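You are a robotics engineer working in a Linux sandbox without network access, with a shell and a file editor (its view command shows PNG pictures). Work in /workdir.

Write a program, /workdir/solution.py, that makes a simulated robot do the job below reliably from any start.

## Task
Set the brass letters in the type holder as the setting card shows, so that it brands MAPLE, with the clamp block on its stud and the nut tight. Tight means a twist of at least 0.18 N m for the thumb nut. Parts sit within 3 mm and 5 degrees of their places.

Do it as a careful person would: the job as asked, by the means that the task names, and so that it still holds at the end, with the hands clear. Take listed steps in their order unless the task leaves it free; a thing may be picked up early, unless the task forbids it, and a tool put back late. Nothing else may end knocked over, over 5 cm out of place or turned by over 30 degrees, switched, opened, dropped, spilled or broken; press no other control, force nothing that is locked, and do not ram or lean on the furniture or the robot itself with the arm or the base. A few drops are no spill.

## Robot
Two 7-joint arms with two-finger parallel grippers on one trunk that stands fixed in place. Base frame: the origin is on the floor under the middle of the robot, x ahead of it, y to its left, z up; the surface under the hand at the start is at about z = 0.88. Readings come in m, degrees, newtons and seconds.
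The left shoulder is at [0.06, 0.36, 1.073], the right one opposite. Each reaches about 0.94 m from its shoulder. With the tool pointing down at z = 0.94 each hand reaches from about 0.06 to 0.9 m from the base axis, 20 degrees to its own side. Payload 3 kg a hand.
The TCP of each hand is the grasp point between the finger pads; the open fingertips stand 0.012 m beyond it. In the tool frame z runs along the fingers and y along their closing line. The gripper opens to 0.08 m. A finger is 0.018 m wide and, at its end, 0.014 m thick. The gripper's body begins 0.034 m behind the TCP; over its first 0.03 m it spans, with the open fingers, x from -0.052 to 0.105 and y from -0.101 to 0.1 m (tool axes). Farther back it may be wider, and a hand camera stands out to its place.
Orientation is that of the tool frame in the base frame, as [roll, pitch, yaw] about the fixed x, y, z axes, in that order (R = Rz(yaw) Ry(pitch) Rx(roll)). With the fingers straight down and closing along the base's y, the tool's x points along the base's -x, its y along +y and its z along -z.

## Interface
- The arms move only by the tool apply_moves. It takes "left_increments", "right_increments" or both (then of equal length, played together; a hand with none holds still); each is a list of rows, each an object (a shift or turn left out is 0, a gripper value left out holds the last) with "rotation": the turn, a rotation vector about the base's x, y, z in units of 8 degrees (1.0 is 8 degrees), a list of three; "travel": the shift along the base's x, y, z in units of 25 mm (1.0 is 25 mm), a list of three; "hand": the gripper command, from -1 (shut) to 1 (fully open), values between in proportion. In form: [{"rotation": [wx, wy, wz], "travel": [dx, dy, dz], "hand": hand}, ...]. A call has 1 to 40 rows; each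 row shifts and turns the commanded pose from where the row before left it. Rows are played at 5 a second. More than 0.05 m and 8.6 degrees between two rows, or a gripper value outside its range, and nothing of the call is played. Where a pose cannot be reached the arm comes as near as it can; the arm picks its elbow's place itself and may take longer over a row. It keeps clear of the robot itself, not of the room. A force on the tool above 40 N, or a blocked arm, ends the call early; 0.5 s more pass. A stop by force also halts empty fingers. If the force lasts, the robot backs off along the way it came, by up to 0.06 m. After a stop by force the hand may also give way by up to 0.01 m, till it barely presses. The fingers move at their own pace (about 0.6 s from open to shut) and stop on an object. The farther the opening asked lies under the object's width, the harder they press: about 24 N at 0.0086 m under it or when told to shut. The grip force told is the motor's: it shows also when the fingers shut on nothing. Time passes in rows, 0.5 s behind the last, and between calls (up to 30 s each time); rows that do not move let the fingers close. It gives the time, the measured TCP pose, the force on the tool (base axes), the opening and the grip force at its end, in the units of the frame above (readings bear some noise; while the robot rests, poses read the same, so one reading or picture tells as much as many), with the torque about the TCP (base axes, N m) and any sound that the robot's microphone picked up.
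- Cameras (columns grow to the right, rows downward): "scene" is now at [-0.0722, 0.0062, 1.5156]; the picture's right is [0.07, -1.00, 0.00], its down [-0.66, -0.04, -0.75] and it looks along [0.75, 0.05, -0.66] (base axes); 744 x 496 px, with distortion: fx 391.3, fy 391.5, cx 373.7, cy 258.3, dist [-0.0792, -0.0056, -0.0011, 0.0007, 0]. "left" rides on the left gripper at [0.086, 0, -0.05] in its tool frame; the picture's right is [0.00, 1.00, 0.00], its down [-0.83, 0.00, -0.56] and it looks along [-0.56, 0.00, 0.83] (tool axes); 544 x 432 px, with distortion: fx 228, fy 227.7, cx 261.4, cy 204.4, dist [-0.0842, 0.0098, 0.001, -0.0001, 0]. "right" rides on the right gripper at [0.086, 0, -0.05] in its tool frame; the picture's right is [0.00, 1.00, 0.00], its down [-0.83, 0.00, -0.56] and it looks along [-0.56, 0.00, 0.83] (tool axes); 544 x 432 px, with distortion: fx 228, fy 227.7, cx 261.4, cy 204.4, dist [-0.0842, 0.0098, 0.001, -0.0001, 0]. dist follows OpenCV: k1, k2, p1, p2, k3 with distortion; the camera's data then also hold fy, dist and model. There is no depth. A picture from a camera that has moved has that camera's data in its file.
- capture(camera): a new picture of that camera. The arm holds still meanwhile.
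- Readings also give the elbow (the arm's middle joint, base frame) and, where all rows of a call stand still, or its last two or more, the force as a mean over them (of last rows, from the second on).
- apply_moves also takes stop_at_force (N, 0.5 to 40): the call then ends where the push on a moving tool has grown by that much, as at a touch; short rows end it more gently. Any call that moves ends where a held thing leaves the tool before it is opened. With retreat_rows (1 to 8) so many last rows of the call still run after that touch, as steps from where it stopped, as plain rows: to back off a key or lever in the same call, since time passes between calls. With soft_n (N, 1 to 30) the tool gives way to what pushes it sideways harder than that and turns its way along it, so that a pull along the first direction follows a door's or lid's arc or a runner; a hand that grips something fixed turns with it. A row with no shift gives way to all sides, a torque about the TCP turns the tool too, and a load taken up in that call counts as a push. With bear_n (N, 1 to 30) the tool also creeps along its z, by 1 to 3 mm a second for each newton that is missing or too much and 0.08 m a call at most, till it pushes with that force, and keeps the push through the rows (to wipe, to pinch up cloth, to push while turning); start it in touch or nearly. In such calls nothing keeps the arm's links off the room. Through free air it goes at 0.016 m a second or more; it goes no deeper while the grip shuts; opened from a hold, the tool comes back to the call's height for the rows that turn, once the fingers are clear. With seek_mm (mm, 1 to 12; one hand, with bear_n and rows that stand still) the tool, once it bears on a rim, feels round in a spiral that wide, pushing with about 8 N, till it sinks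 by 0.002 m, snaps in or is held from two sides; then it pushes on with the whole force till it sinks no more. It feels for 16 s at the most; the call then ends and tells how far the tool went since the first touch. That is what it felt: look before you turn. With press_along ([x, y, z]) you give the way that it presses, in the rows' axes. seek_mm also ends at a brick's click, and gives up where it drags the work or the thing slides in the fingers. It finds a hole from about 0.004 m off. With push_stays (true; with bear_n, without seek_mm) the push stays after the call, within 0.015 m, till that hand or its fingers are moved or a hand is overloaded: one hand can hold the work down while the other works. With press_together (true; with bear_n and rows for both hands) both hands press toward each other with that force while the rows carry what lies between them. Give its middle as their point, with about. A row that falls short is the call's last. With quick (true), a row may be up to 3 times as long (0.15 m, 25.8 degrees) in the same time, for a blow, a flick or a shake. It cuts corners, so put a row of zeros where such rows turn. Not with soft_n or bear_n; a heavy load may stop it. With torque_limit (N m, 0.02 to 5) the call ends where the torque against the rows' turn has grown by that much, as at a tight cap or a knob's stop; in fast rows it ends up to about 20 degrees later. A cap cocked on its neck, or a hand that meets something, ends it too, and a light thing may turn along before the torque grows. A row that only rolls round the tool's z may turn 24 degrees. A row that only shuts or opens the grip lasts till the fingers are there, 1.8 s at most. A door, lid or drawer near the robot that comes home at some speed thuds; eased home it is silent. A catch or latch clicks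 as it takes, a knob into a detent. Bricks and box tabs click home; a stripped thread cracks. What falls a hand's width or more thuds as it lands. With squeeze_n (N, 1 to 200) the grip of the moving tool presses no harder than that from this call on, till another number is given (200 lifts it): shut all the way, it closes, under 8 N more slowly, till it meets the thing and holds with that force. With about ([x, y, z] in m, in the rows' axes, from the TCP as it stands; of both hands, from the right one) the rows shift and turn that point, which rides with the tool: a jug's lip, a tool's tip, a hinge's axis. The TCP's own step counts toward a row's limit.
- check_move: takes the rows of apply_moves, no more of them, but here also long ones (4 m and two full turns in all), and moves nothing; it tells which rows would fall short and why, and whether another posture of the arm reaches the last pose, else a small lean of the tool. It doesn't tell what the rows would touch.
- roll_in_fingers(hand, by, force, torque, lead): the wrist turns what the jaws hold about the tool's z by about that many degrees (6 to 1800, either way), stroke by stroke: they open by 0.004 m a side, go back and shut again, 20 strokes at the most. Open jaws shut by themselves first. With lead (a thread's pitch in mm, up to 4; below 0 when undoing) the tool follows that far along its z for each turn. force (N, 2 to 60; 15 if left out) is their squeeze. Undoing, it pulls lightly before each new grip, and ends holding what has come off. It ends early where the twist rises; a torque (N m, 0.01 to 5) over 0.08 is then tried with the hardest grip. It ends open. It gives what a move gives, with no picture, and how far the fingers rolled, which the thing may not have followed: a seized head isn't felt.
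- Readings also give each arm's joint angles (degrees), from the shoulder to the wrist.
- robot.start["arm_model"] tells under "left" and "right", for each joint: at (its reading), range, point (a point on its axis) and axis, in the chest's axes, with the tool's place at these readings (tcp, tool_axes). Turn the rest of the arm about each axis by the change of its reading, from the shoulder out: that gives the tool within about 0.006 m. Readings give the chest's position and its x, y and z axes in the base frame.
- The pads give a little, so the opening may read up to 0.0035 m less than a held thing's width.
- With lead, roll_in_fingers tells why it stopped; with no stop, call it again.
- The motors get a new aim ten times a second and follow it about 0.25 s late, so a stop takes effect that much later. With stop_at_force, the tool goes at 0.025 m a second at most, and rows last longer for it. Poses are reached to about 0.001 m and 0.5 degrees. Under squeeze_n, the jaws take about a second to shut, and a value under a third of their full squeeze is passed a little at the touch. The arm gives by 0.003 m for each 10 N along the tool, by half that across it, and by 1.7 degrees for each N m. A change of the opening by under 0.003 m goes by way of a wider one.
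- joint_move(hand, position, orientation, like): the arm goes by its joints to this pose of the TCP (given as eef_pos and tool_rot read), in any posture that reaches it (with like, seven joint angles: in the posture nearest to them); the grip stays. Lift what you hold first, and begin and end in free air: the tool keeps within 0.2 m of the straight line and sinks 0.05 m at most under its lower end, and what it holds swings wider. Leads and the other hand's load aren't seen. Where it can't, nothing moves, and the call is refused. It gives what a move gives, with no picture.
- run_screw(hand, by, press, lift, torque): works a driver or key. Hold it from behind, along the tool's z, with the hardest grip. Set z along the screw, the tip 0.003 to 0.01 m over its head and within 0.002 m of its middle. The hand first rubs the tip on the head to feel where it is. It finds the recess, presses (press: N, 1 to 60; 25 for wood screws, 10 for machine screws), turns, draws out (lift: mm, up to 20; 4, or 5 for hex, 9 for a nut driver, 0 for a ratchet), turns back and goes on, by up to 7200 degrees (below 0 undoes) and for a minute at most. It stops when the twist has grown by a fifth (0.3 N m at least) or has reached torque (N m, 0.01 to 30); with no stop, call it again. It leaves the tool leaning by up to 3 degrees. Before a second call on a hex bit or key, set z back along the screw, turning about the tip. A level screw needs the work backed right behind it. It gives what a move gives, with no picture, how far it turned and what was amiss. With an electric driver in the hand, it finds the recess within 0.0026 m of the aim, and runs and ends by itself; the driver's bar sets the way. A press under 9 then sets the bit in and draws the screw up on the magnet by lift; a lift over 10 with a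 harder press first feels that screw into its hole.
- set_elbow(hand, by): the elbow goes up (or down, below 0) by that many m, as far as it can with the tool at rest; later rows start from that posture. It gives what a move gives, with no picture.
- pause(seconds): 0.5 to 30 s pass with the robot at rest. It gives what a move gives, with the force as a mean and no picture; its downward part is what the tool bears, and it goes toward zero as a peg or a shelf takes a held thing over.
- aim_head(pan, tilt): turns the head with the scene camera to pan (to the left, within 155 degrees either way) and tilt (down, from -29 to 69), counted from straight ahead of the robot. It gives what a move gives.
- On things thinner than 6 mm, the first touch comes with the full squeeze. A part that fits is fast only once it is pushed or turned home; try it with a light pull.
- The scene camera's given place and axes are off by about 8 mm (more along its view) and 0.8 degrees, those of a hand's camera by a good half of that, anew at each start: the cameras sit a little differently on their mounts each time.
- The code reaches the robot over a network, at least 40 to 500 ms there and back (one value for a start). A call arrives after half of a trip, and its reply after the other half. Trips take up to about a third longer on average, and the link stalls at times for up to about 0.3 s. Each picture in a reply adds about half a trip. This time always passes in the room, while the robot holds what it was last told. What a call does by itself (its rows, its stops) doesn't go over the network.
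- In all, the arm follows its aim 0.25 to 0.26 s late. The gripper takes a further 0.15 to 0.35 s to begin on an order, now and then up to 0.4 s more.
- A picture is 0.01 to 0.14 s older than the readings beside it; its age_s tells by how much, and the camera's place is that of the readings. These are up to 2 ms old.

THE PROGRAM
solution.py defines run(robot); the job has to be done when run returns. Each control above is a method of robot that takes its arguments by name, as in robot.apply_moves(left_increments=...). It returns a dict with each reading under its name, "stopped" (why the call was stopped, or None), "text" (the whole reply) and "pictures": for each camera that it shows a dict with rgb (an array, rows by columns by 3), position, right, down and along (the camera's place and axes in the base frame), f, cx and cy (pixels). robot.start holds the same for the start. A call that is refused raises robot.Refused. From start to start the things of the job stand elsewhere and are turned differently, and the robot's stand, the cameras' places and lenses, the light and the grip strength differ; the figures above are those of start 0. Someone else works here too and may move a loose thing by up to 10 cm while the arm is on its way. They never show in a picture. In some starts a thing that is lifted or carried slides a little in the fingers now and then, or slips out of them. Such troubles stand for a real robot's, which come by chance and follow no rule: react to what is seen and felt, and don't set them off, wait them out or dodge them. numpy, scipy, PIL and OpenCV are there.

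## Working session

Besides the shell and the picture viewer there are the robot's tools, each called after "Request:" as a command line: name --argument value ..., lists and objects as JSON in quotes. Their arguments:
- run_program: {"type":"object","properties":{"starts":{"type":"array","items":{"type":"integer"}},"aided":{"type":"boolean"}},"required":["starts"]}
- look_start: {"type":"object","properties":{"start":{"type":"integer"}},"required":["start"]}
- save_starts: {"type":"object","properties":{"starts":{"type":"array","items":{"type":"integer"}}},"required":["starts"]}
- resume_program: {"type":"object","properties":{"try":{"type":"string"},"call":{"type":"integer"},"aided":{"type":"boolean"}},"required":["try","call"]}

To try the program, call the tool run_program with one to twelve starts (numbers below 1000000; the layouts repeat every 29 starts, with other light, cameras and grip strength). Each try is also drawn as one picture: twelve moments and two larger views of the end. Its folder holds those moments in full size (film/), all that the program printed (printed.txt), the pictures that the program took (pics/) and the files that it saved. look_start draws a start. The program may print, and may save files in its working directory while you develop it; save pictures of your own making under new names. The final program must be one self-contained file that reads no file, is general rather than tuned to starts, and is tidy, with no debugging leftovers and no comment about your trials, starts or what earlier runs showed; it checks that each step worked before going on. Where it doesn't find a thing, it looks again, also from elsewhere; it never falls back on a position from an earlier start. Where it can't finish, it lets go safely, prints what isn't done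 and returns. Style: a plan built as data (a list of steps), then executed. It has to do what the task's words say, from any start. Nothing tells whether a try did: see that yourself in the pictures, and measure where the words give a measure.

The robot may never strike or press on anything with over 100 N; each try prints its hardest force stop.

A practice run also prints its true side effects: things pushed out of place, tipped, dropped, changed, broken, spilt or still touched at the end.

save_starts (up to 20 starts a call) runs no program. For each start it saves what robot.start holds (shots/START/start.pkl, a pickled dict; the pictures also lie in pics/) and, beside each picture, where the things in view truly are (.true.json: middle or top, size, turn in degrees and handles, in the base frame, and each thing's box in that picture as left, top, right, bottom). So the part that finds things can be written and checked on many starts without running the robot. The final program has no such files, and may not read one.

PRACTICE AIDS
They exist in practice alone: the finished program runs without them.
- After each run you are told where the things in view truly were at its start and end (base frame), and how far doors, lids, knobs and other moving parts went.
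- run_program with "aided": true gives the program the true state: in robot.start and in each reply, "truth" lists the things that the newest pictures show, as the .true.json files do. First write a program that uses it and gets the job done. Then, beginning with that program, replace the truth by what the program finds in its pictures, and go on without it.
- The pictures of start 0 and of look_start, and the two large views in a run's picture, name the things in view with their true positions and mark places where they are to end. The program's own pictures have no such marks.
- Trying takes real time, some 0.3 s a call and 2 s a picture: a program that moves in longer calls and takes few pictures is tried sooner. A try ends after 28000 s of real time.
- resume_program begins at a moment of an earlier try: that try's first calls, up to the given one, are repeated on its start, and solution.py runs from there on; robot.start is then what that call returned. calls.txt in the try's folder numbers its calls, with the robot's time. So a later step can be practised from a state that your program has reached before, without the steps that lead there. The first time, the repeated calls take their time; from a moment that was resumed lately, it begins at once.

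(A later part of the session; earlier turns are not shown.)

Request:
run_program --starts '[506,507,508,509,510,511]'

```text
start 506: the program ran to its end; ended at 964 s after 514 calls; force stops 0; side effects: none; picture: runs/041_start506/film.png
truly, at the start (base frame, m): letter e type middle [0.718, -0.01, 0.901], turned -62.0 degrees; letter l type middle [0.702, -0.078, 0.901], turned -179.0 degrees; letter p type middle [0.656, -0.152, 0.893], turned -173.0 degrees; letter a type middle [0.683, -0.227, 0.893], turned -89.0 degrees; letter m type middle [0.67, -0.009, 0.893], turned -89.0 degrees; clamp block middle [0.554, -0.203, 0.886], turned 91.0 degrees; thumb nut middle [0.599, -0.156, 0.887], turned -79.0 degrees; vice jaw middle [0.54, -0.35, 0.95], slid to 0.0 (shut 0.0, open 0.08); vice screw bar middle [0.465, -0.35, 0.926], turned to 0.0 degrees (shut 0.0, open 200.0); setting card middle [0.628, 0.208, 0.922], turned -81.0 degrees; type holder middle [0.605, -0.03, 0.903], turned -90.0 degrees; letter h type middle [0.72, 0.031, 0.901], turned -92.0 degrees; pasteboard care card middle [0.805, -0.35, 0.88], turned -86.0 degrees; type board middle [0.72, -0.065, 0.884], turned -90.0 degrees; letter s type middle [0.72, -0.113, 0.901], turned -88.0 degrees; bench scale tare button middle [0.834, -0.205, 0.899], slid to -0.0 (shut 0.0, open 0.002)
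truly, at the end (base frame, m): letter e type middle [0.605, 0.034, 0.915], turned -91.0 degrees; letter l type middle [0.605, 0.018, 0.915], turned -91.0 degrees; letter p type middle [0.605, 0.002, 0.915], turned -91.0 degrees; letter a type middle [0.604, -0.016, 0.915], turned -91.0 degrees; letter m type middle [0.604, -0.038, 0.915], turned -91.0 degrees; clamp block middle [0.604, -0.074, 0.908], turned -91.0 degrees; thumb nut middle [0.603, -0.084, 0.921], turned -74.0 degrees; vice screw bar middle [0.465, -0.35, 0.926], turned to 0.0 degrees (shut 0.0, open 200.0); vice jaw middle [0.54, -0.35, 0.95], slid to 0.0 (shut 0.0, open 0.08)
truly, parts that move: vice jaw slides from 0 (shut) to 80 (open) mm: 0 at the start, 0 to 0 on the way, 0 at the end; vice screw bar turns from 0 (shut) to 200 (open) degrees: 0 at the start, 0 to 0 on the way, 0 at the end; bench scale tare button slides from 0 (shut) to 2 (open) mm: -0 at the start, -0 to -0 on the way, -0 at the end; wax drawer slides from 0 (shut) to 330 (open) mm: 0 at the start, 0 to 0 on the way, 0 at the end; abrasives drawer slides from 0 (shut) to 330 (open) mm: 0 at the start, 0 to 0 on the way, 0 at the end
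Hitch: the E has left the fingers.
Hitch: the right arm stopped: stopped in row 1 (right hand): the held thing left the tool; the commanded pose is now the measured one.
Hitch: the A has left the fingers.
Hitch: the nut has left the fingers.
Done.

start 507: the program ran to its end; ended at 1222 s after 555 calls; force stops 0; side effects: none; picture: runs/041_start507/film.png
truly, at the start (base frame, m): letter e type middle [0.486, -0.141, 0.893], turned 1.0 degrees; letter l type middle [0.389, -0.014, 0.893], turned -155.0 degrees; letter p type middle [0.619, -0.09, 0.893], turned -83.0 degrees; letter a type middle [0.612, -0.034, 0.893], turned 16.0 degrees; letter m type middle [0.62, 0.113, 0.893], turned 70.0 degrees; clamp block middle [0.433, -0.217, 0.886], turned -154.0 degrees; thumb nut middle [0.433, -0.16, 0.887], turned 115.0 degrees; bare ash butter board middle [0.715, 0.195, 0.886], turned 0.0 degrees; setting card middle [0.493, 0.221, 0.922], turned -104.0 degrees; vice jaw middle [0.39, -0.35, 0.95], slid to 0.0 (shut 0.0, open 0.08); letter h type middle [0.57, 0.031, 0.901], turned -92.0 degrees; finished stirring paddle middle [0.78, 0.079, 0.886], turned 0.0 degrees; sanding block middle [0.825, 0.35, 0.895], turned -87.0 degrees; vice screw bar middle [0.315, -0.35, 0.926], turned to 0.0 degrees (shut 0.0, open 200.0); pencil-marked ash board middle [0.89, 0.195, 0.886], turned 0.0 degrees; finished pan turner middle [0.78, 0.01, 0.886], turned -1.0 degrees
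truly, at the end (base frame, m): letter e type middle [0.455, 0.036, 0.915], turned -91.0 degrees; letter l type middle [0.454, 0.021, 0.915], turned -91.0 degrees; letter p type middle [0.454, 0.005, 0.915], turned -91.0 degrees; letter a type middle [0.454, -0.014, 0.915], turned -91.0 degrees; letter m type middle [0.454, -0.036, 0.915], turned -91.0 degrees; clamp block middle [0.453, -0.072, 0.908], turned -91.0 degrees; thumb nut middle [0.453, -0.082, 0.921], turned 105.0 degrees; vice jaw middle [0.39, -0.35, 0.95], slid to 0.0 (shut 0.0, open 0.08); vice screw bar middle [0.315, -0.35, 0.926], turned to 0.0 degrees (shut 0.0, open 200.0)
truly, parts that move: vice jaw slides from 0 (shut) to 80 (open) mm: 0 at the start, 0 to 0 on the way, 0 at the end; vice screw bar turns from 0 (shut) to 200 (open) degrees: 0 at the start, 0 to 0 on the way, 0 at the end; bench scale tare button slides from 0 (shut) to 2 (open) mm: -0 at the start, -0 to -0 on the way, -0 at the end; wax drawer slides from 0 (shut) to 330 (open) mm: 0 at the start, 0 to 0 on the way, 0 at the end; abrasives drawer slides from 0 (shut) to 330 (open) mm: 0 at the start, 0 to 0 on the way, 0 at the end
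Hitch: the L has left the fingers.
Hitch: the right arm stopped: stopped in row 1 (right hand): the held thing left the tool; the commanded pose is now the measured one.
Hitch: the A has left the fingers.
Done.

start 508: the program ran to its end; ended at 942 s after 515 calls; force stops 0; side effects: none; picture: runs/041_start508/film.png
truly, at the start (base frame, m): letter e type middle [0.619, 0.165, 0.893], turned 96.0 degrees; letter l type middle [0.618, 0.116, 0.893], turned -97.0 degrees; letter p type middle [0.528, -0.177, 0.893], turned -39.0 degrees; letter a type middle [0.523, -0.093, 0.89], turned 9.0 degrees; letter m type middle [0.517, -0.057, 0.893], turned 78.0 degrees; clamp block middle [0.477, -0.172, 0.886], turned -119.0 degrees; thumb nut middle [0.412, -0.13, 0.887], turned 115.0 degrees; bare ash butter board middle [0.715, 0.245, 0.886], turned 0.0 degrees; vice jaw middle [0.39, -0.3, 0.95], slid to 0.0 (shut 0.0, open 0.08); pasteboard care card middle [0.655, -0.3, 0.88], turned -86.0 degrees; letter h type middle [0.57, 0.081, 0.901], turned -92.0 degrees; finished stirring paddle middle [0.78, 0.129, 0.886], turned 0.0 degrees; setting card middle [0.516, 0.261, 0.922], turned -97.0 degrees; bench scale tare button middle [0.684, -0.155, 0.899], slid to -0.0 (shut 0.0, open 0.002); rubber stamp middle [0.78, -0.25, 0.919], turned -90.0 degrees; finished pan turner middle [0.78, 0.06, 0.886], turned -1.0 degrees
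truly, at the end (base frame, m): letter e type middle [0.456, 0.087, 0.915], turned -91.0 degrees; letter l type middle [0.456, 0.071, 0.915], turned -91.0 degrees; letter p type middle [0.456, 0.055, 0.915], turned -90.0 degrees; letter a type middle [0.455, 0.037, 0.915], turned -90.0 degrees; letter m type middle [0.455, 0.015, 0.915], turned -90.0 degrees; clamp block middle [0.456, -0.021, 0.908], turned -90.0 degrees; thumb nut middle [0.455, -0.031, 0.921], turned 133.0 degrees; vice jaw middle [0.39, -0.3, 0.95], slid to 0.0 (shut 0.0, open 0.08); vice screw bar middle [0.315, -0.3, 0.926], turned to 0.0 degrees (shut 0.0, open 200.0)
truly, parts that move: vice jaw slides from 0 (shut) to 80 (open) mm: 0 at the start, 0 to 0 on the way, 0 at the end; bench scale tare button slides from 0 (shut) to 2 (open) mm: -0 at the start, -0 to -0 on the way, -0 at the end; vice screw bar turns from 0 (shut) to 200 (open) degrees: 0 at the start, 0 to 0 on the way, 0 at the end; dial turns from 0 (shut) to 355 (open) degrees: 0 at the start, 0 to 0 on the way, 0 at the end; wax drawer slides from 0 (shut) to 330 (open) mm: 0 at the start, 0 to 0 on the way, 0 at the end; abrasives drawer slides from 0 (shut) to 330 (open) mm: 0 at the start, 0 to 0 on the way, 0 at the end
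Done.

start 509: the program ran to its end; ended at 936 s after 533 calls; force stops 0; side effects: none; picture: runs/041_start509/film.png
truly, at the start (base frame, m): letter e type middle [0.62, 0.081, 0.893], turned -170.0 degrees; letter l type middle [0.695, 0.125, 0.901], turned 53.0 degrees; letter p type middle [0.568, -0.113, 0.893], turned 163.0 degrees; letter a type middle [0.624, -0.105, 0.893], turned 26.0 degrees; letter m type middle [0.544, 0.174, 0.893], turned 151.0 degrees; clamp block middle [0.494, -0.145, 0.886], turned 179.0 degrees; thumb nut middle [0.598, -0.172, 0.887], turned 95.0 degrees; vice jaw middle [0.49, -0.3, 0.95], slid to 0.0 (shut 0.0, open 0.08); letter s type middle [0.676, -0.063, 0.901], turned -90.0 degrees; bench scale tare button middle [0.784, -0.155, 0.899], slid to -0.0 (shut 0.0, open 0.002); vice screw bar middle [0.415, -0.3, 0.926], turned to 0.0 degrees (shut 0.0, open 200.0); pasteboard care card middle [0.755, -0.3, 0.88], turned -86.0 degrees; type board middle [0.678, -0.015, 0.884], turned -92.0 degrees; type holder middle [0.555, 0.02, 0.903], turned -90.0 degrees; setting card middle [0.653, 0.264, 0.922], turned -97.0 degrees; rubber stamp middle [0.88, -0.25, 0.919], turned -90.0 degrees
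truly, at the end (base frame, m): letter e type middle [0.556, 0.084, 0.915], turned -90.0 degrees; letter l type middle [0.556, 0.069, 0.915], turned -90.0 degrees; letter p type middle [0.555, 0.053, 0.915], turned -90.0 degrees; letter a type middle [0.556, 0.034, 0.915], turned -90.0 degrees; letter m type middle [0.556, 0.013, 0.915], turned -90.0 degrees; clamp block middle [0.556, -0.024, 0.908], turned -90.0 degrees; thumb nut middle [0.556, -0.033, 0.921], turned 117.0 degrees; vice screw bar middle [0.415, -0.3, 0.926], turned to 0.0 degrees (shut 0.0, open 200.0); vice jaw middle [0.49, -0.3, 0.95], slid to 0.0 (shut 0.0, open 0.08)
truly, parts that move: vice jaw slides from 0 (shut) to 80 (open) mm: 0 at the start, 0 to 0 on the way, 0 at the end; bench scale tare button slides from 0 (shut) to 2 (open) mm: -0 at the start, -0 to -0 on the way, -0 at the end; vice screw bar turns from 0 (shut) to 200 (open) degrees: 0 at the start, 0 to 0 on the way, 0 at the end; wax drawer slides from 0 (shut) to 330 (open) mm: 0 at the start, 0 to 0 on the way, 0 at the end; abrasives drawer slides from 0 (shut) to 330 (open) mm: 0 at the start, 0 to 0 on the way, 0 at the end
Hitch: the E has left the fingers.
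Done.

start 510: the program ran to its end; ended at 1056 s after 549 calls; force stops 0; side effects: none; picture: runs/041_start510/film.png
truly, at the start (base frame, m): letter e type middle [0.768, -0.109, 0.893], turned -83.0 degrees; letter l type middle [0.768, 0.028, 0.887], turned 137.0 degrees; letter p type middle [0.762, -0.176, 0.893], turned -173.0 degrees; letter a type middle [0.575, 0.036, 0.893], turned 128.0 degrees; letter m type middle [0.657, -0.194, 0.893], turned 179.0 degrees; clamp block middle [0.599, -0.206, 0.886], turned -5.0 degrees; thumb nut middle [0.594, -0.254, 0.887], turned 104.0 degrees; vice jaw middle [0.54, -0.4, 0.95], slid to 0.0 (shut 0.0, open 0.08); vice screw bar middle [0.465, -0.4, 0.926], turned to 0.0 degrees (shut 0.0, open 200.0); setting card middle [0.645, 0.148, 0.922], turned -97.0 degrees; type holder middle [0.605, -0.08, 0.903], turned -90.0 degrees; pasteboard care card middle [0.805, -0.4, 0.88], turned -86.0 degrees; letter h type middle [0.72, -0.019, 0.901], turned -92.0 degrees; letter s type middle [0.72, -0.163, 0.901], turned -88.0 degrees; bench scale tare button middle [0.834, -0.255, 0.899], slid to -0.0 (shut 0.0, open 0.002); type board middle [0.72, -0.115, 0.884], turned -90.0 degrees
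truly, at the end (base frame, m): letter e type middle [0.605, -0.016, 0.915], turned -92.0 degrees; letter l type middle [0.605, -0.031, 0.915], turned -92.0 degrees; letter p type middle [0.604, -0.047, 0.915], turned -92.0 degrees; letter a type middle [0.604, -0.066, 0.915], turned -92.0 degrees; letter m type middle [0.603, -0.087, 0.915], turned -92.0 degrees; clamp block middle [0.602, -0.124, 0.908], turned -92.0 degrees; thumb nut middle [0.602, -0.134, 0.921], turned -47.0 degrees; vice screw bar middle [0.465, -0.4, 0.926], turned to 0.0 degrees (shut 0.0, open 200.0); vice jaw middle [0.54, -0.4, 0.95], slid to 0.0 (shut 0.0, open 0.08)
truly, parts that move: vice jaw slides from 0 (shut) to 80 (open) mm: 0 at the start, 0 to 0 on the way, 0 at the end; vice screw bar turns from 0 (shut) to 200 (open) degrees: 0 at the start, 0 to 0 on the way, 0 at the end; bench scale tare button slides from 0 (shut) to 2 (open) mm: -0 at the start, -0 to -0 on the way, -0 at the end; wax drawer slides from 0 (shut) to 330 (open) mm: 0 at the start, 0 to 0 on the way, 0 at the end; abrasives drawer slides from 0 (shut) to 330 (open) mm: 0 at the start, 0 to 0 on the way, 0 at the end
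Hitch: the nut does not go in.
Done.

start 511: the program ran to its end; ended at 1041 s after 525 calls; force stops 0; side effects: none; picture: runs/041_start511/film.png
truly, at the start (base frame, m): letter e type middle [0.574, 0.259, 0.893], turned 109.0 degrees; letter l type middle [0.488, 0.457, 0.893], turned -39.0 degrees; letter p type middle [0.469, 0.619, 0.893], turned -115.0 degrees; letter a type middle [0.398, 0.531, 0.893], turned -134.0 degrees; letter m type middle [0.636, 0.314, 0.893], turned 146.0 degrees; clamp block middle [0.55, 0.311, 0.886], turned 157.0 degrees; thumb nut middle [0.577, 0.352, 0.887], turned 44.0 degrees; vice screw bar middle [0.576, 0.081, 0.926], turned to 0.0 degrees (shut 0.0, open 200.0); vice jaw middle [0.629, 0.134, 0.95], slid to 0.0 (shut 0.0, open 0.08); type holder middle [0.449, 0.407, 0.903], turned -45.0 degrees; letter h type middle [0.487, 0.531, 0.901], turned -47.0 degrees; type board middle [0.555, 0.463, 0.884], turned -45.0 degrees; letter s type middle [0.589, 0.429, 0.901], turned -43.0 degrees; setting card middle [0.313, 0.638, 0.922], turned -48.0 degrees
truly, at the end (base frame, m): letter e type middle [0.402, 0.454, 0.915], turned -45.0 degrees; letter l type middle [0.413, 0.444, 0.915], turned -45.0 degrees; letter p type middle [0.425, 0.432, 0.915], turned -45.0 degrees; letter a type middle [0.438, 0.419, 0.915], turned -45.0 degrees; letter m type middle [0.453, 0.404, 0.915], turned -45.0 degrees; clamp block middle [0.479, 0.379, 0.908], turned -45.0 degrees; thumb nut middle [0.486, 0.372, 0.921], turned 2.0 degrees; setting card middle [0.313, 0.638, 0.922], turned -48.0 degrees; letter h type middle [0.487, 0.531, 0.901], turned -47.0 degrees; type holder middle [0.448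, 0.41, 0.903], turned -45.0 degrees; bare ash butter board middle [0.473, 0.75, 0.886], turned 45.0 degrees; type board middle [0.555, 0.463, 0.884], turned -45.0 degrees; letter s type middle [0.589, 0.429, 0.901], turned -43.0 degrees; finished stirring paddle middle [0.601, 0.714, 0.886], turned 45.0 degrees
truly, parts that move: vice screw bar turns from 0 (shut) to 200 (open) degrees: 0 at the start, 0 to 0 on the way, 0 at the end; vice jaw slides from 0 (shut) to 80 (open) mm: 0 at the start, 0 to 0 on the way, 0 at the end; bench scale tare button slides from 0 (shut) to 2 (open) mm: -0 at the start, -0 to -0 on the way, -0 at the end; wax drawer slides from 0 (shut) to 330 (open) mm: 0 at the start, 0 to 0 on the way, 0 at the end; abrasives drawer slides from 0 (shut) to 330 (open) mm: 0 at the start, 0 to 0 on the way, 0 at the end
Hitch: the E is not where it was.
Hitch: the M has left the fingers.
Done.
```

View /workdir/runs/040_start504/film.png

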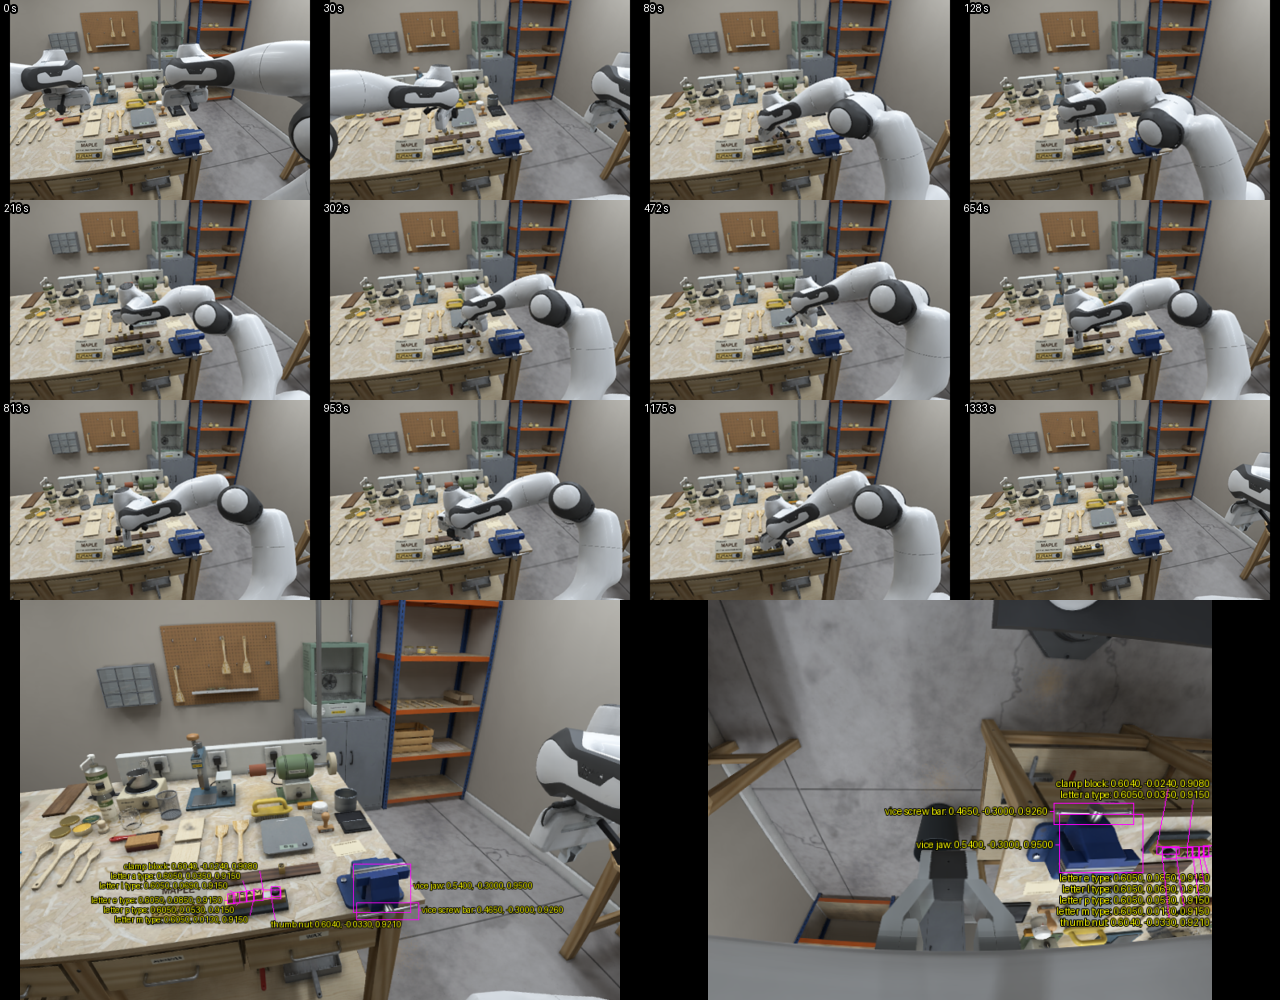

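```bash
cd /workdir; ls runs/040_start500 runs/040_start500/pics | tail -8; tail -32 runs/040_start500/calls.txt | cut -c1-260; cat > /tmp/t60.py <<'E'
import sys,glob,cv2,numpy as np
ims=[]
for d in sys.argv[1:]:
    f=sorted(glob.glob(d+'/pics/*.png')+glob.glob(d+'/pics/*.jpg'))[-1]; im=cv2.imread(f)[:300,72:472].copy()
    cv2.putText(im,d.split('start')[-1],(4,18),0,.6,(0,0,255),2); ims.append(im)
while len(ims)%4: ims.append(ims[0]*0)
cv2.imwrite('/workdir/v/a.png',np.vstack([np.hstack(ims[i:i+4]) for i in range(0,len(ims),4)]))
E
python /tmp/t60.py runs/040_* runs/041_*
```

```text
375_left.json
375_left.png
379_left.json
379_left.png
389_left.json
389_left.png
576_left.json
576_left.png
493 945.9 s apply_moves
494 947.2 s apply_moves
495 948.5 s apply_moves
496 949.8 s apply_moves
497 951.6 s apply_moves
498 952.8 s apply_moves
499 954.5 s apply_moves
500 955.9 s apply_moves
501 957.2 s apply_moves
502 958.5 s apply_moves
503 959.9 s apply_moves
504 961.6 s apply_moves
505 962.8 s apply_moves
506 964.5 s apply_moves
507 965.9 s apply_moves
508 967.6 s apply_moves
509 968.8 s apply_moves
510 970.3 s apply_moves
511 971.6 s apply_moves
512 973.4 s apply_moves
513 974.5 s apply_moves
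514 976.2 s apply_moves
515 978.0 s apply_moves
516 979.7 s apply_moves
517 983.0 s apply_moves
518 984.9 s apply_moves
519 985.2 s check_move
520 986.5 s apply_moves
521 989.0 s apply_moves
522 989.3 s capture
523 991.4 s apply_moves
524 996.9 s apply_moves
```

View /workdir/v/a.png

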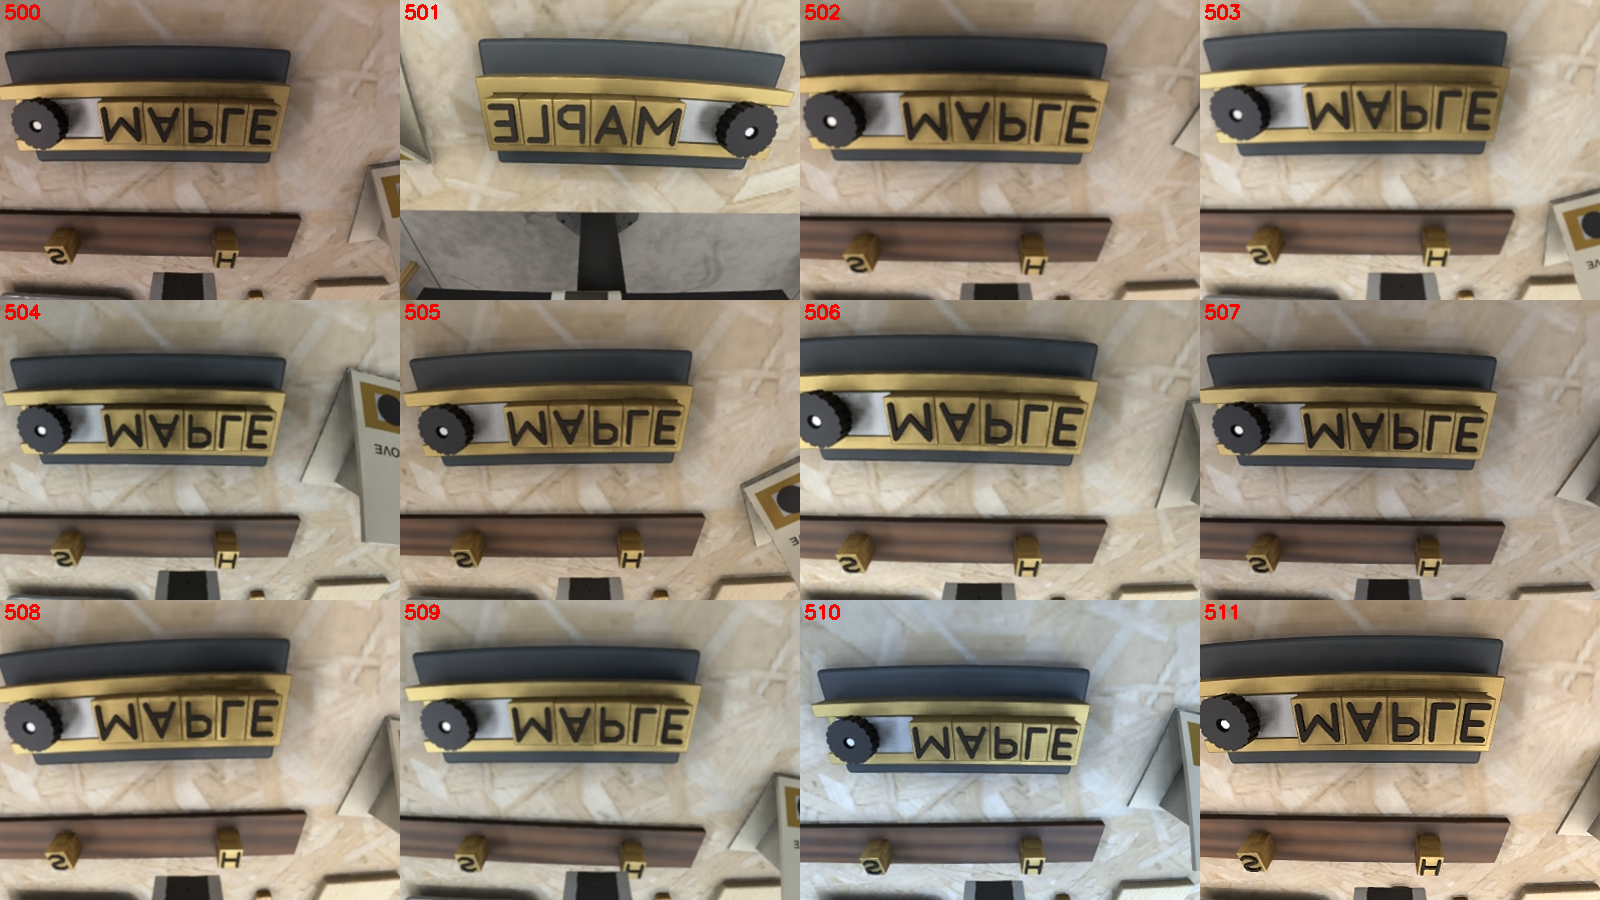

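Request:
run_program --starts '[512,513,514,515,516,517,518,519,520]'

```text
start 512: the program ran to its end; ended at 801 s after 428 calls; force stops 0; side effects: none; picture: runs/042_start512/film.png
truly, at the start (base frame, m): letter e type middle [0.619, 0.076, 0.901], turned 77.0 degrees; letter l type middle [0.51, 0.244, 0.893], turned -155.0 degrees; letter p type middle [0.57, 0.08, 0.893], turned 40.0 degrees; letter a type middle [0.439, 0.031, 0.893], turned 53.0 degrees; letter m type middle [0.664, 0.264, 0.893], turned -87.0 degrees; clamp block middle [0.478, -0.061, 0.886], turned -162.0 degrees; thumb nut middle [0.527, 0.001, 0.887], turned -153.0 degrees; vice jaw middle [0.44, -0.2, 0.95], slid to 0.0 (shut 0.0, open 0.08); letter s type middle [0.629, -0.011, 0.901], turned -88.0 degrees; vice screw bar middle [0.365, -0.2, 0.926], turned to 0.0 degrees (shut 0.0, open 200.0); bench scale tare button middle [0.734, -0.055, 0.899], slid to -0.0 (shut 0.0, open 0.002); type board middle [0.629, 0.037, 0.884], turned -90.0 degrees; pasteboard care card middle [0.705, -0.2, 0.88], turned -86.0 degrees; setting card middle [0.532, 0.379, 0.922], turned -71.0 degrees; type holder middle [0.505, 0.12, 0.903], turned -90.0 degrees; letter h type middle [0.629, 0.133, 0.901], turned -92.0 degrees
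truly, at the end (base frame, m): letter e type middle [0.505, 0.185, 0.915], turned -89.0 degrees; letter l type middle [0.505, 0.17, 0.915], turned -89.0 degrees; letter p type middle [0.505, 0.154, 0.915], turned -89.0 degrees; letter a type middle [0.506, 0.135, 0.915], turned -89.0 degrees; letter m type middle [0.506, 0.114, 0.915], turned -89.0 degrees; clamp block middle [0.507, 0.077, 0.908], turned -90.0 degrees; thumb nut middle [0.507, 0.068, 0.921], turned -157.0 degrees; setting card middle [0.532, 0.379, 0.922], turned -71.0 degrees
truly, parts that move: vice jaw slides from 0 (shut) to 80 (open) mm: 0 at the start, 0 to 0 on the way, 0 at the end; vice screw bar turns from 0 (shut) to 200 (open) degrees: 0 at the start, 0 to 0 on the way, 0 at the end; bench scale tare button slides from 0 (shut) to 2 (open) mm: -0 at the start, -0 to -0 on the way, -0 at the end; abrasives drawer slides from 0 (shut) to 330 (open) mm: 0 at the start, 0 to 0 on the way, 0 at the end; wax drawer slides from 0 (shut) to 330 (open) mm: 0 at the start, 0 to 0 on the way, 0 at the end
Done.

start 513: the program ran to its end; ended at 1411 s after 754 calls; force stops 0; side effects: none; picture: runs/042_start513/film.png
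truly, at the start (base frame, m): letter e type middle [0.567, 0.123, 0.893], turned 176.0 degrees; letter l type middle [0.441, 0.101, 0.893], turned -23.0 degrees; letter p type middle [0.68, -0.014, 0.891], turned 76.0 degrees; letter a type middle [0.628, 0.113, 0.901], turned 143.0 degrees; letter m type middle [0.662, 0.221, 0.897], turned -151.0 degrees; clamp block middle [0.459, -0.061, 0.886], turned 149.0 degrees; thumb nut middle [0.547, -0.06, 0.887], turned -123.0 degrees; vice jaw middle [0.44, -0.2, 0.95], slid to 0.0 (shut 0.0, open 0.08); setting card middle [0.511, 0.324, 0.922], turned -112.0 degrees; vice screw bar middle [0.365, -0.2, 0.926], turned to 0.0 degrees (shut 0.0, open 200.0); letter s type middle [0.63, 0.03, 0.901], turned -86.0 degrees; pasteboard care card middle [0.705, -0.2, 0.88], turned -86.0 degrees; bench scale tare button middle [0.734, -0.055, 0.899], slid to -0.0 (shut 0.0, open 0.002); letter h type middle [0.623, 0.174, 0.901], turned -90.0 degrees; type holder middle [0.505, 0.12, 0.903], turned -90.0 degrees; type board middle [0.628, 0.078, 0.884], turned -88.0 degrees
truly, at the end (base frame, m): letter e type middle [0.506, 0.185, 0.915], turned -90.0 degrees; letter l type middle [0.506, 0.17, 0.915], turned -90.0 degrees; letter p type middle [0.506, 0.154, 0.915], turned -90.0 degrees; letter a type middle [0.506, 0.135, 0.915], turned -90.0 degrees; letter m type middle [0.507, 0.114, 0.915], turned -90.0 degrees; clamp block middle [0.507, 0.078, 0.908], turned -89.0 degrees; thumb nut middle [0.507, 0.068, 0.921], turned -82.0 degrees; setting card middle [0.511, 0.324, 0.922], turned -112.0 degrees
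truly, parts that move: vice jaw slides from 0 (shut) to 80 (open) mm: 0 at the start, 0 to 0 on the way, 0 at the end; vice screw bar turns from 0 (shut) to 200 (open) degrees: 0 at the start, 0 to 0 on the way, 0 at the end; bench scale tare button slides from 0 (shut) to 2 (open) mm: -0 at the start, -0 to -0 on the way, -0 at the end; wax drawer slides from 0 (shut) to 330 (open) mm: 0 at the start, 0 to 0 on the way, 0 at the end; abrasives drawer slides from 0 (shut) to 330 (open) mm: 0 at the start, 0 to 0 on the way, 0 at the end; dial turns from 0 (shut) to 355 (open) degrees: 0 at the start, 0 to 0 on the way, 0 at the end
Hitch: the block has left the fingers.
Hitch: the M has left the fingers.
Done.

start 514: the program ran to its end; ended at 932 s after 473 calls; force stops 0; side effects: none; picture: runs/042_start514/film.png
truly, at the start (base frame, m): letter e type middle [0.665, -0.127, 0.893], turned -152.0 degrees; letter l type middle [0.528, -0.086, 0.893], turned 88.0 degrees; letter p type middle [0.458, 0.136, 0.893], turned -57.0 degrees; letter a type middle [0.65, -0.176, 0.893], turned -31.0 degrees; letter m type middle [0.618, -0.024, 0.901], turned -85.0 degrees; clamp block middle [0.484, -0.138, 0.886], turned -51.0 degrees; thumb nut middle [0.66, -0.005, 0.887], turned -86.0 degrees; vice jaw middle [0.44, -0.3, 0.95], slid to 0.0 (shut 0.0, open 0.08); vice screw bar middle [0.365, -0.3, 0.926], turned to 0.0 degrees (shut 0.0, open 200.0); setting card middle [0.489, 0.253, 0.922], turned -94.0 degrees; letter s type middle [0.602, -0.068, 0.901], turned -89.0 degrees; pasteboard care card middle [0.705, -0.3, 0.88], turned -86.0 degrees; bench scale tare button middle [0.734, -0.155, 0.899], slid to -0.0 (shut 0.0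, open 0.002); letter h type middle [0.603, 0.076, 0.901], turned -93.0 degrees; type board middle [0.602, -0.02, 0.884], turned -91.0 degrees; bare ash butter board middle [0.765, 0.245, 0.886], turned 0.0 degrees
truly, at the end (base frame, m): letter e type middle [0.506, 0.087, 0.915], turned -91.0 degrees; letter l type middle [0.506, 0.071, 0.915], turned -91.0 degrees; letter p type middle [0.505, 0.055, 0.915], turned -91.0 degrees; letter a type middle [0.505, 0.037, 0.915], turned -91.0 degrees; letter m type middle [0.505, 0.015, 0.915], turned -91.0 degrees; clamp block middle [0.504, -0.021, 0.908], turned -91.0 degrees; thumb nut middle [0.504, -0.031, 0.921], turned 108.0 degrees; vice screw bar middle [0.365, -0.3, 0.926], turned to 0.0 degrees (shut 0.0, open 200.0); vice jaw middle [0.44, -0.3, 0.95], slid to 0.0 (shut 0.0, open 0.08)
truly, parts that move: vice jaw slides from 0 (shut) to 80 (open) mm: 0 at the start, 0 to 0 on the way, 0 at the end; vice screw bar turns from 0 (shut) to 200 (open) degrees: 0 at the start, 0 to 0 on the way, 0 at the end; bench scale tare button slides from 0 (shut) to 2 (open) mm: -0 at the start, -0 to -0 on the way, -0 at the end; wax drawer slides from 0 (shut) to 330 (open) mm: 0 at the start, 0 to 0 on the way, 0 at the end; abrasives drawer slides from 0 (shut) to 330 (open) mm: 0 at the start, 0 to 0 on the way, 0 at the end
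Done.

start 515: the program ran to its end; ended at 916 s after 500 calls; force stops 0; side effects: none; picture: runs/042_start515/film.png
truly, at the start (base frame, m): letter e type middle [0.611, 0.001, 0.893], turned -75.0 degrees; letter l type middle [0.594, 0.242, 0.893], turned 151.0 degrees; letter p type middle [0.647, 0.075, 0.901], turned 4.0 degrees; letter a type middle [0.595, -0.069, 0.893], turned 72.0 degrees; letter m type middle [0.687, -0.05, 0.901], turned 55.0 degrees; clamp block middle [0.522, -0.068, 0.886], turned 143.0 degrees; thumb nut middle [0.563, -0.008, 0.887], turned -175.0 degrees; vice jaw middle [0.49, -0.2, 0.95], slid to 0.0 (shut 0.0, open 0.08); vice screw bar middle [0.415, -0.2, 0.926], turned to 0.0 degrees (shut 0.0, open 200.0); setting card middle [0.602, 0.369, 0.922], turned -65.0 degrees; letter h type middle [0.67, 0.181, 0.901], turned -92.0 degrees; pasteboard care card middle [0.755, -0.2, 0.88], turned -86.0 degrees; type holder middle [0.555, 0.12, 0.903], turned -90.0 degrees; type board middle [0.67, 0.085, 0.884], turned -90.0 degrees; bench scale tare button middle [0.784, -0.055, 0.899], slid to -0.0 (shut 0.0, open 0.002); ink pad middle [0.874, -0.265, 0.887], turned -90.0 degrees
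truly, at the end (base frame, m): letter e type middle [0.555, 0.185, 0.915], turned -90.0 degrees; letter l type middle [0.555, 0.17, 0.915], turned -90.0 degrees; letter p type middle [0.556, 0.154, 0.915], turned -90.0 degrees; letter a type middle [0.556, 0.135, 0.915], turned -90.0 degrees; letter m type middle [0.556, 0.114, 0.915], turned -90.0 degrees; clamp block middle [0.556, 0.077, 0.908], turned -90.0 degrees; thumb nut middle [0.556, 0.067, 0.921], turned -176.0 degrees
truly, parts that move: vice jaw slides from 0 (shut) to 80 (open) mm: 0 at the start, 0 to 0 on the way, 0 at the end; vice screw bar turns from 0 (shut) to 200 (open) degrees: 0 at the start, 0 to 0 on the way, 0 at the end; bench scale tare button slides from 0 (shut) to 2 (open) mm: -0 at the start, -0 to -0 on the way, -0 at the end; ink pad lid turns from 0 (shut) to 180 (open) degrees: 180 at the start, 180 to 180 on the way, 180 at the end; wax drawer slides from 0 (shut) to 330 (open) mm: 0 at the start, 0 to 0 on the way, 0 at the end; abrasives drawer slides from 0 (shut) to 330 (open) mm: 0 at the start, 0 to 0 on the way, 0 at the end
Done.

start 516: the program ran to its end; ended at 785 s after 437 calls; force stops 0; side effects: none; picture: runs/042_start516/film.png
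truly, at the start (base frame, m): letter e type middle [0.627, -0.087, 0.893], turned -47.0 degrees; letter l type middle [0.673, -0.055, 0.901], turned -16.0 degrees; letter p type middle [0.606, 0.136, 0.893], turned 161.0 degrees; letter a type middle [0.64, 0.082, 0.893], turned -115.0 degrees; letter m type middle [0.52, -0.106, 0.893], turned -16.0 degrees; clamp block middle [0.525, -0.165, 0.886], turned -127.0 degrees; thumb nut middle [0.627, -0.16, 0.887], turned -82.0 degrees; vice jaw middle [0.49, -0.3, 0.95], slid to 0.0 (shut 0.0, open 0.08); vice screw bar middle [0.415, -0.3, 0.926], turned to 0.0 degrees (shut 0.0, open 200.0); setting card middle [0.651, 0.272, 0.922], turned -104.0 degrees; type holder middle [0.555, 0.02, 0.903], turned -90.0 degrees; letter s type middle [0.696, -0.102, 0.901], turned -88.0 degrees; letter h type middle [0.697, 0.042, 0.901], turned -92.0 degrees; pasteboard care card middle [0.755, -0.3, 0.88], turned -86.0 degrees; type board middle [0.696, -0.054, 0.884], turned -90.0 degrees; bench scale tare button middle [0.784, -0.155, 0.899], slid to -0.0 (shut 0.0, open 0.002)
truly, at the end (base frame, m): letter e type middle [0.555, 0.085, 0.915], turned -90.0 degrees; letter l type middle [0.556, 0.07, 0.915], turned -90.0 degrees; letter p type middle [0.556, 0.054, 0.915], turned -90.0 degrees; letter a type middle [0.556, 0.035, 0.915], turned -90.0 degrees; letter m type middle [0.556, 0.014, 0.915], turned -90.0 degrees; clamp block middle [0.556, -0.023, 0.908], turned -90.0 degrees; thumb nut middle [0.556, -0.033, 0.921], turned -90.0 degrees; vice screw bar middle [0.415, -0.3, 0.926], turned to 0.0 degrees (shut 0.0, open 200.0); vice jaw middle [0.49, -0.3, 0.95], slid to 0.0 (shut 0.0, open 0.08)
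truly, parts that move: vice jaw slides from 0 (shut) to 80 (open) mm: 0 at the start, 0 to 0 on the way, 0 at the end; vice screw bar turns from 0 (shut) to 200 (open) degrees: 0 at the start, 0 to 0 on the way, 0 at the end; bench scale tare button slides from 0 (shut) to 2 (open) mm: -0 at the start, -0 to -0 on the way, -0 at the end; wax drawer slides from 0 (shut) to 330 (open) mm: 0 at the start, 0 to 0 on the way, 0 at the end; abrasives drawer slides from 0 (shut) to 330 (open) mm: 0 at the start, 0 to 0 on the way, 0 at the end
Done.

start 517: the program ran to its end; ended at 787 s after 433 calls; force stops 0; side effects: none; picture: runs/042_start517/film.png
truly, at the start (base frame, m): letter e type middle [0.522, -0.012, 0.893], turned 94.0 degrees; letter l type middle [0.619, -0.104, 0.893], turned -77.0 degrees; letter p type middle [0.584, -0.196, 0.901], turned 154.0 degrees; letter a type middle [0.571, -0.074, 0.901], turned -98.0 degrees; letter m type middle [0.386, -0.123, 0.893], turned 10.0 degrees; clamp block middle [0.463, -0.219, 0.886], turned -4.0 degrees; thumb nut middle [0.463, -0.151, 0.887], turned -1.0 degrees; vice jaw middle [0.39, -0.35, 0.95], slid to 0.0 (shut 0.0, open 0.08); vice screw bar middle [0.315, -0.35, 0.926], turned to 0.0 degrees (shut 0.0, open 200.0); setting card middle [0.512, 0.216, 0.922], turned -97.0 degrees; letter h type middle [0.57, 0.031, 0.901], turned -92.0 degrees; bare ash butter board middle [0.715, 0.195, 0.886], turned 0.0 degrees; pasteboard care card middle [0.655, -0.35, 0.88], turned -86.0 degrees; letter s type middle [0.57, -0.113, 0.901], turned -88.0 degrees; finished stirring paddle middle [0.78, 0.079, 0.886], turned 0.0 degrees; bench scale tare button middle [0.684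, -0.205, 0.899], slid to -0.0 (shut 0.0, open 0.002)
truly, at the end (base frame, m): letter e type middle [0.455, 0.035, 0.915], turned -91.0 degrees; letter l type middle [0.455, 0.019, 0.915], turned -91.0 degrees; letter p type middle [0.455, 0.003, 0.915], turned -91.0 degrees; letter a type middle [0.455, -0.016, 0.915], turned -91.0 degrees; letter m type middle [0.454, -0.037, 0.915], turned -91.0 degrees; clamp block middle [0.454, -0.073, 0.908], turned -91.0 degrees; thumb nut middle [0.454, -0.083, 0.921], turned -13.0 degrees; vice jaw middle [0.39, -0.35, 0.95], slid to 0.0 (shut 0.0, open 0.08); vice screw bar middle [0.315, -0.35, 0.926], turned to 0.0 degrees (shut 0.0, open 200.0)
truly, parts that move: vice jaw slides from 0 (shut) to 80 (open) mm: 0 at the start, 0 to 0 on the way, 0 at the end; vice screw bar turns from 0 (shut) to 200 (open) degrees: 0 at the start, 0 to 0 on the way, 0 at the end; bench scale tare button slides from 0 (shut) to 2 (open) mm: -0 at the start, -0 to -0 on the way, -0 at the end; wax drawer slides from 0 (shut) to 330 (open) mm: 0 at the start, 0 to 0 on the way, 0 at the end; abrasives drawer slides from 0 (shut) to 330 (open) mm: 0 at the start, 0 to 0 on the way, 0 at the end; dial turns from 0 (shut) to 355 (open) degrees: 0 at the start, 0 to 0 on the way, 0 at the end
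Done.

start 518: the program ran to its end; ended at 848 s after 483 calls; force stops 0; side effects: none; picture: runs/042_start518/film.png
truly, at the start (base frame, m): letter e type middle [0.697, 0.235, 0.901], turned -19.0 degrees; letter l type middle [0.539, -0.052, 0.893], turned -126.0 degrees; letter p type middle [0.669, 0.114, 0.893], turned -79.0 degrees; letter a type middle [0.628, -0.072, 0.893], turned 47.0 degrees; letter m type middle [0.768, 0.221, 0.893], turned 21.0 degrees; clamp block middle [0.571, 0.003, 0.886], turned -9.0 degrees; thumb nut middle [0.537, 0.1, 0.887], turned -91.0 degrees; vice jaw middle [0.54, -0.2, 0.95], slid to 0.0 (shut 0.0, open 0.08); setting card middle [0.68, 0.374, 0.922], turned -76.0 degrees; vice screw bar middle [0.465, -0.2, 0.926], turned to 0.0 degrees (shut 0.0, open 200.0); letter s type middle [0.72, 0.037, 0.901], turned -88.0 degrees; type holder middle [0.605, 0.12, 0.903], turned -90.0 degrees; letter h type middle [0.72, 0.181, 0.901], turned -92.0 degrees; type board middle [0.72, 0.085, 0.884], turned -90.0 degrees; bench scale tare button middle [0.834, -0.055, 0.899], slid to -0.0 (shut 0.0, open 0.002); pasteboard care card middle [0.805, -0.2, 0.88], turned -86.0 degrees
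truly, at the end (base frame, m): letter e type middle [0.605, 0.185, 0.915], turned -90.0 degrees; letter l type middle [0.606, 0.169, 0.915], turned -90.0 degrees; letter p type middle [0.605, 0.153, 0.915], turned -90.0 degrees; letter a type middle [0.606, 0.135, 0.915], turned -90.0 degrees; letter m type middle [0.606, 0.113, 0.915], turned -90.0 degrees; clamp block middle [0.606, 0.077, 0.908], turned -90.0 degrees; thumb nut middle [0.606, 0.067, 0.921], turned -159.0 degrees
truly, parts that move: vice jaw slides from 0 (shut) to 80 (open) mm: 0 at the start, 0 to 0 on the way, 0 at the end; vice screw bar turns from 0 (shut) to 200 (open) degrees: 0 at the start, 0 to 0 on the way, 0 at the end; bench scale tare button slides from 0 (shut) to 2 (open) mm: -0 at the start, -0 to -0 on the way, -0 at the end; abrasives drawer slides from 0 (shut) to 330 (open) mm: 0 at the start, 0 to 0 on the way, 0 at the end; wax drawer slides from 0 (shut) to 330 (open) mm: 0 at the start, 0 to 0 on the way, 0 at the end
Done.

start 519: the program ran to its end; ended at 828 s after 434 calls; force stops 0; side effects: none; picture: runs/042_start519/film.png
truly, at the start (base frame, m): letter e type middle [0.709, 0.028, 0.893], turned 34.0 degrees; letter l type middle [0.687, -0.066, 0.901], turned 106.0 degrees; letter p type middle [0.655, 0.087, 0.901], turned -170.0 degrees; letter a type middle [0.595, -0.148, 0.893], turned -9.0 degrees; letter m type middle [0.719, -0.108, 0.893], turned -92.0 degrees; clamp block middle [0.589, -0.206, 0.886], turned 4.0 degrees; thumb nut middle [0.515, -0.16, 0.887], turned -39.0 degrees; vice jaw middle [0.49, -0.35, 0.95], slid to 0.0 (shut 0.0, open 0.08); setting card middle [0.614, 0.215, 0.922], turned -109.0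 degrees; vice screw bar middle [0.415, -0.35, 0.926], turned to 0.0 degrees (shut 0.0, open 200.0); letter h type middle [0.67, 0.031, 0.901], turned -92.0 degrees; pasteboard care card middle [0.755, -0.35, 0.88], turned -86.0 degrees; letter s type middle [0.67, -0.113, 0.901], turned -88.0 degrees; bench scale tare button middle [0.784, -0.205, 0.899], slid to -0.0 (shut 0.0, open 0.002); type holder middle [0.555, -0.03, 0.903], turned -90.0 degrees; bare ash butter board middle [0.815, 0.195, 0.886], turned 0.0 degrees
truly, at the end (base frame, m): letter e type middle [0.555, 0.035, 0.915], turned -91.0 degrees; letter l type middle [0.555, 0.019, 0.915], turned -91.0 degrees; letter p type middle [0.555, 0.003, 0.915], turned -91.0 degrees; letter a type middle [0.554, -0.015, 0.915], turned -91.0 degrees; letter m type middle [0.554, -0.037, 0.915], turned -91.0 degrees; clamp block middle [0.554, -0.074, 0.908], turned -91.0 degrees; thumb nut middle [0.554, -0.083, 0.921], turned 24.0 degrees; vice screw bar middle [0.415, -0.35, 0.926], turned to 0.0 degrees (shut 0.0, open 200.0); vice jaw middle [0.49, -0.35, 0.95], slid to 0.0 (shut 0.0, open 0.08)
truly, parts that move: vice jaw slides from 0 (shut) to 80 (open) mm: 0 at the start, 0 to 0 on the way, 0 at the end; vice screw bar turns from 0 (shut) to 200 (open) degrees: 0 at the start, 0 to 0 on the way, 0 at the end; bench scale tare button slides from 0 (shut) to 2 (open) mm: -0 at the start, -0 to -0 on the way, -0 at the end; wax drawer slides from 0 (shut) to 330 (open) mm: 0 at the start, 0 to 0 on the way, 0 at the end; abrasives drawer slides from 0 (shut) to 330 (open) mm: 0 at the start, 0 to 0 on the way, 0 at the end
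Done.

start 520: the program ran to its end; ended at 1178 s after 513 calls; force stops 0; side effects: none; picture: runs/042_start520/film.png
truly, at the start (base frame, m): letter e type middle [0.571, 0.177, 0.893], turned 178.0 degrees; letter l type middle [0.576, 0.0, 0.893], turned 149.0 degrees; letter p type middle [0.5, 0.229, 0.893], turned 104.0 degrees; letter a type middle [0.494, -0.118, 0.893], turned -29.0 degrees; letter m type middle [0.588, 0.094, 0.896], turned 67.0 degrees; clamp block middle [0.566, -0.059, 0.886], turned 65.0 degrees; thumb nut middle [0.437, 0.032, 0.887], turned 35.0 degrees; letter s type middle [0.632, -0.015, 0.901], turned -87.0 degrees; setting card middle [0.598, 0.317, 0.922], turned -86.0 degrees; type board middle [0.632, 0.033, 0.884], turned -89.0 degrees; vice jaw middle [0.44, -0.25, 0.95], slid to 0.0 (shut 0.0, open 0.08); type holder middle [0.505, 0.07, 0.903], turned -90.0 degrees; bench scale tare button middle [0.734, -0.105, 0.899], slid to -0.0 (shut 0.0, open 0.002); letter h type middle [0.631, 0.129, 0.901], turned -91.0 degrees; vice screw bar middle [0.365, -0.25, 0.926], turned to 0.0 degrees (shut 0.0, open 200.0); pasteboard care card middle [0.705, -0.25, 0.88], turned -86.0 degrees
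truly, at the end (base frame, m): letter e type middle [0.506, 0.137, 0.915], turned -90.0 degrees; letter l type middle [0.506, 0.121, 0.915], turned -90.0 degrees; letter p type middle [0.506, 0.105, 0.915], turned -90.0 degrees; letter a type middle [0.506, 0.087, 0.915], turned -90.0 degrees; letter m type middle [0.506, 0.065, 0.915], turned -90.0 degrees; clamp block middle [0.507, 0.029, 0.908], turned -90.0 degrees; thumb nut middle [0.507, 0.019, 0.921], turned -28.0 degrees; vice screw bar middle [0.365, -0.25, 0.926], turned to 0.0 degrees (shut 0.0, open 200.0); vice jaw middle [0.44, -0.25, 0.95], slid to 0.0 (shut 0.0, open 0.08)
truly, parts that move: vice jaw slides from 0 (shut) to 80 (open) mm: 0 at the start, 0 to 0 on the way, 0 at the end; bench scale tare button slides from 0 (shut) to 2 (open) mm: -0 at the start, -0 to -0 on the way, -0 at the end; vice screw bar turns from 0 (shut) to 200 (open) degrees: 0 at the start, 0 to 0 on the way, 0 at the end; wax drawer slides from 0 (shut) to 330 (open) mm: 0 at the start, 0 to 0 on the way, 0 at the end; abrasives drawer slides from 0 (shut) to 330 (open) mm: 0 at the start, 0 to 0 on the way, 0 at the end
Hitch: the M is not where it was.
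Done.
```

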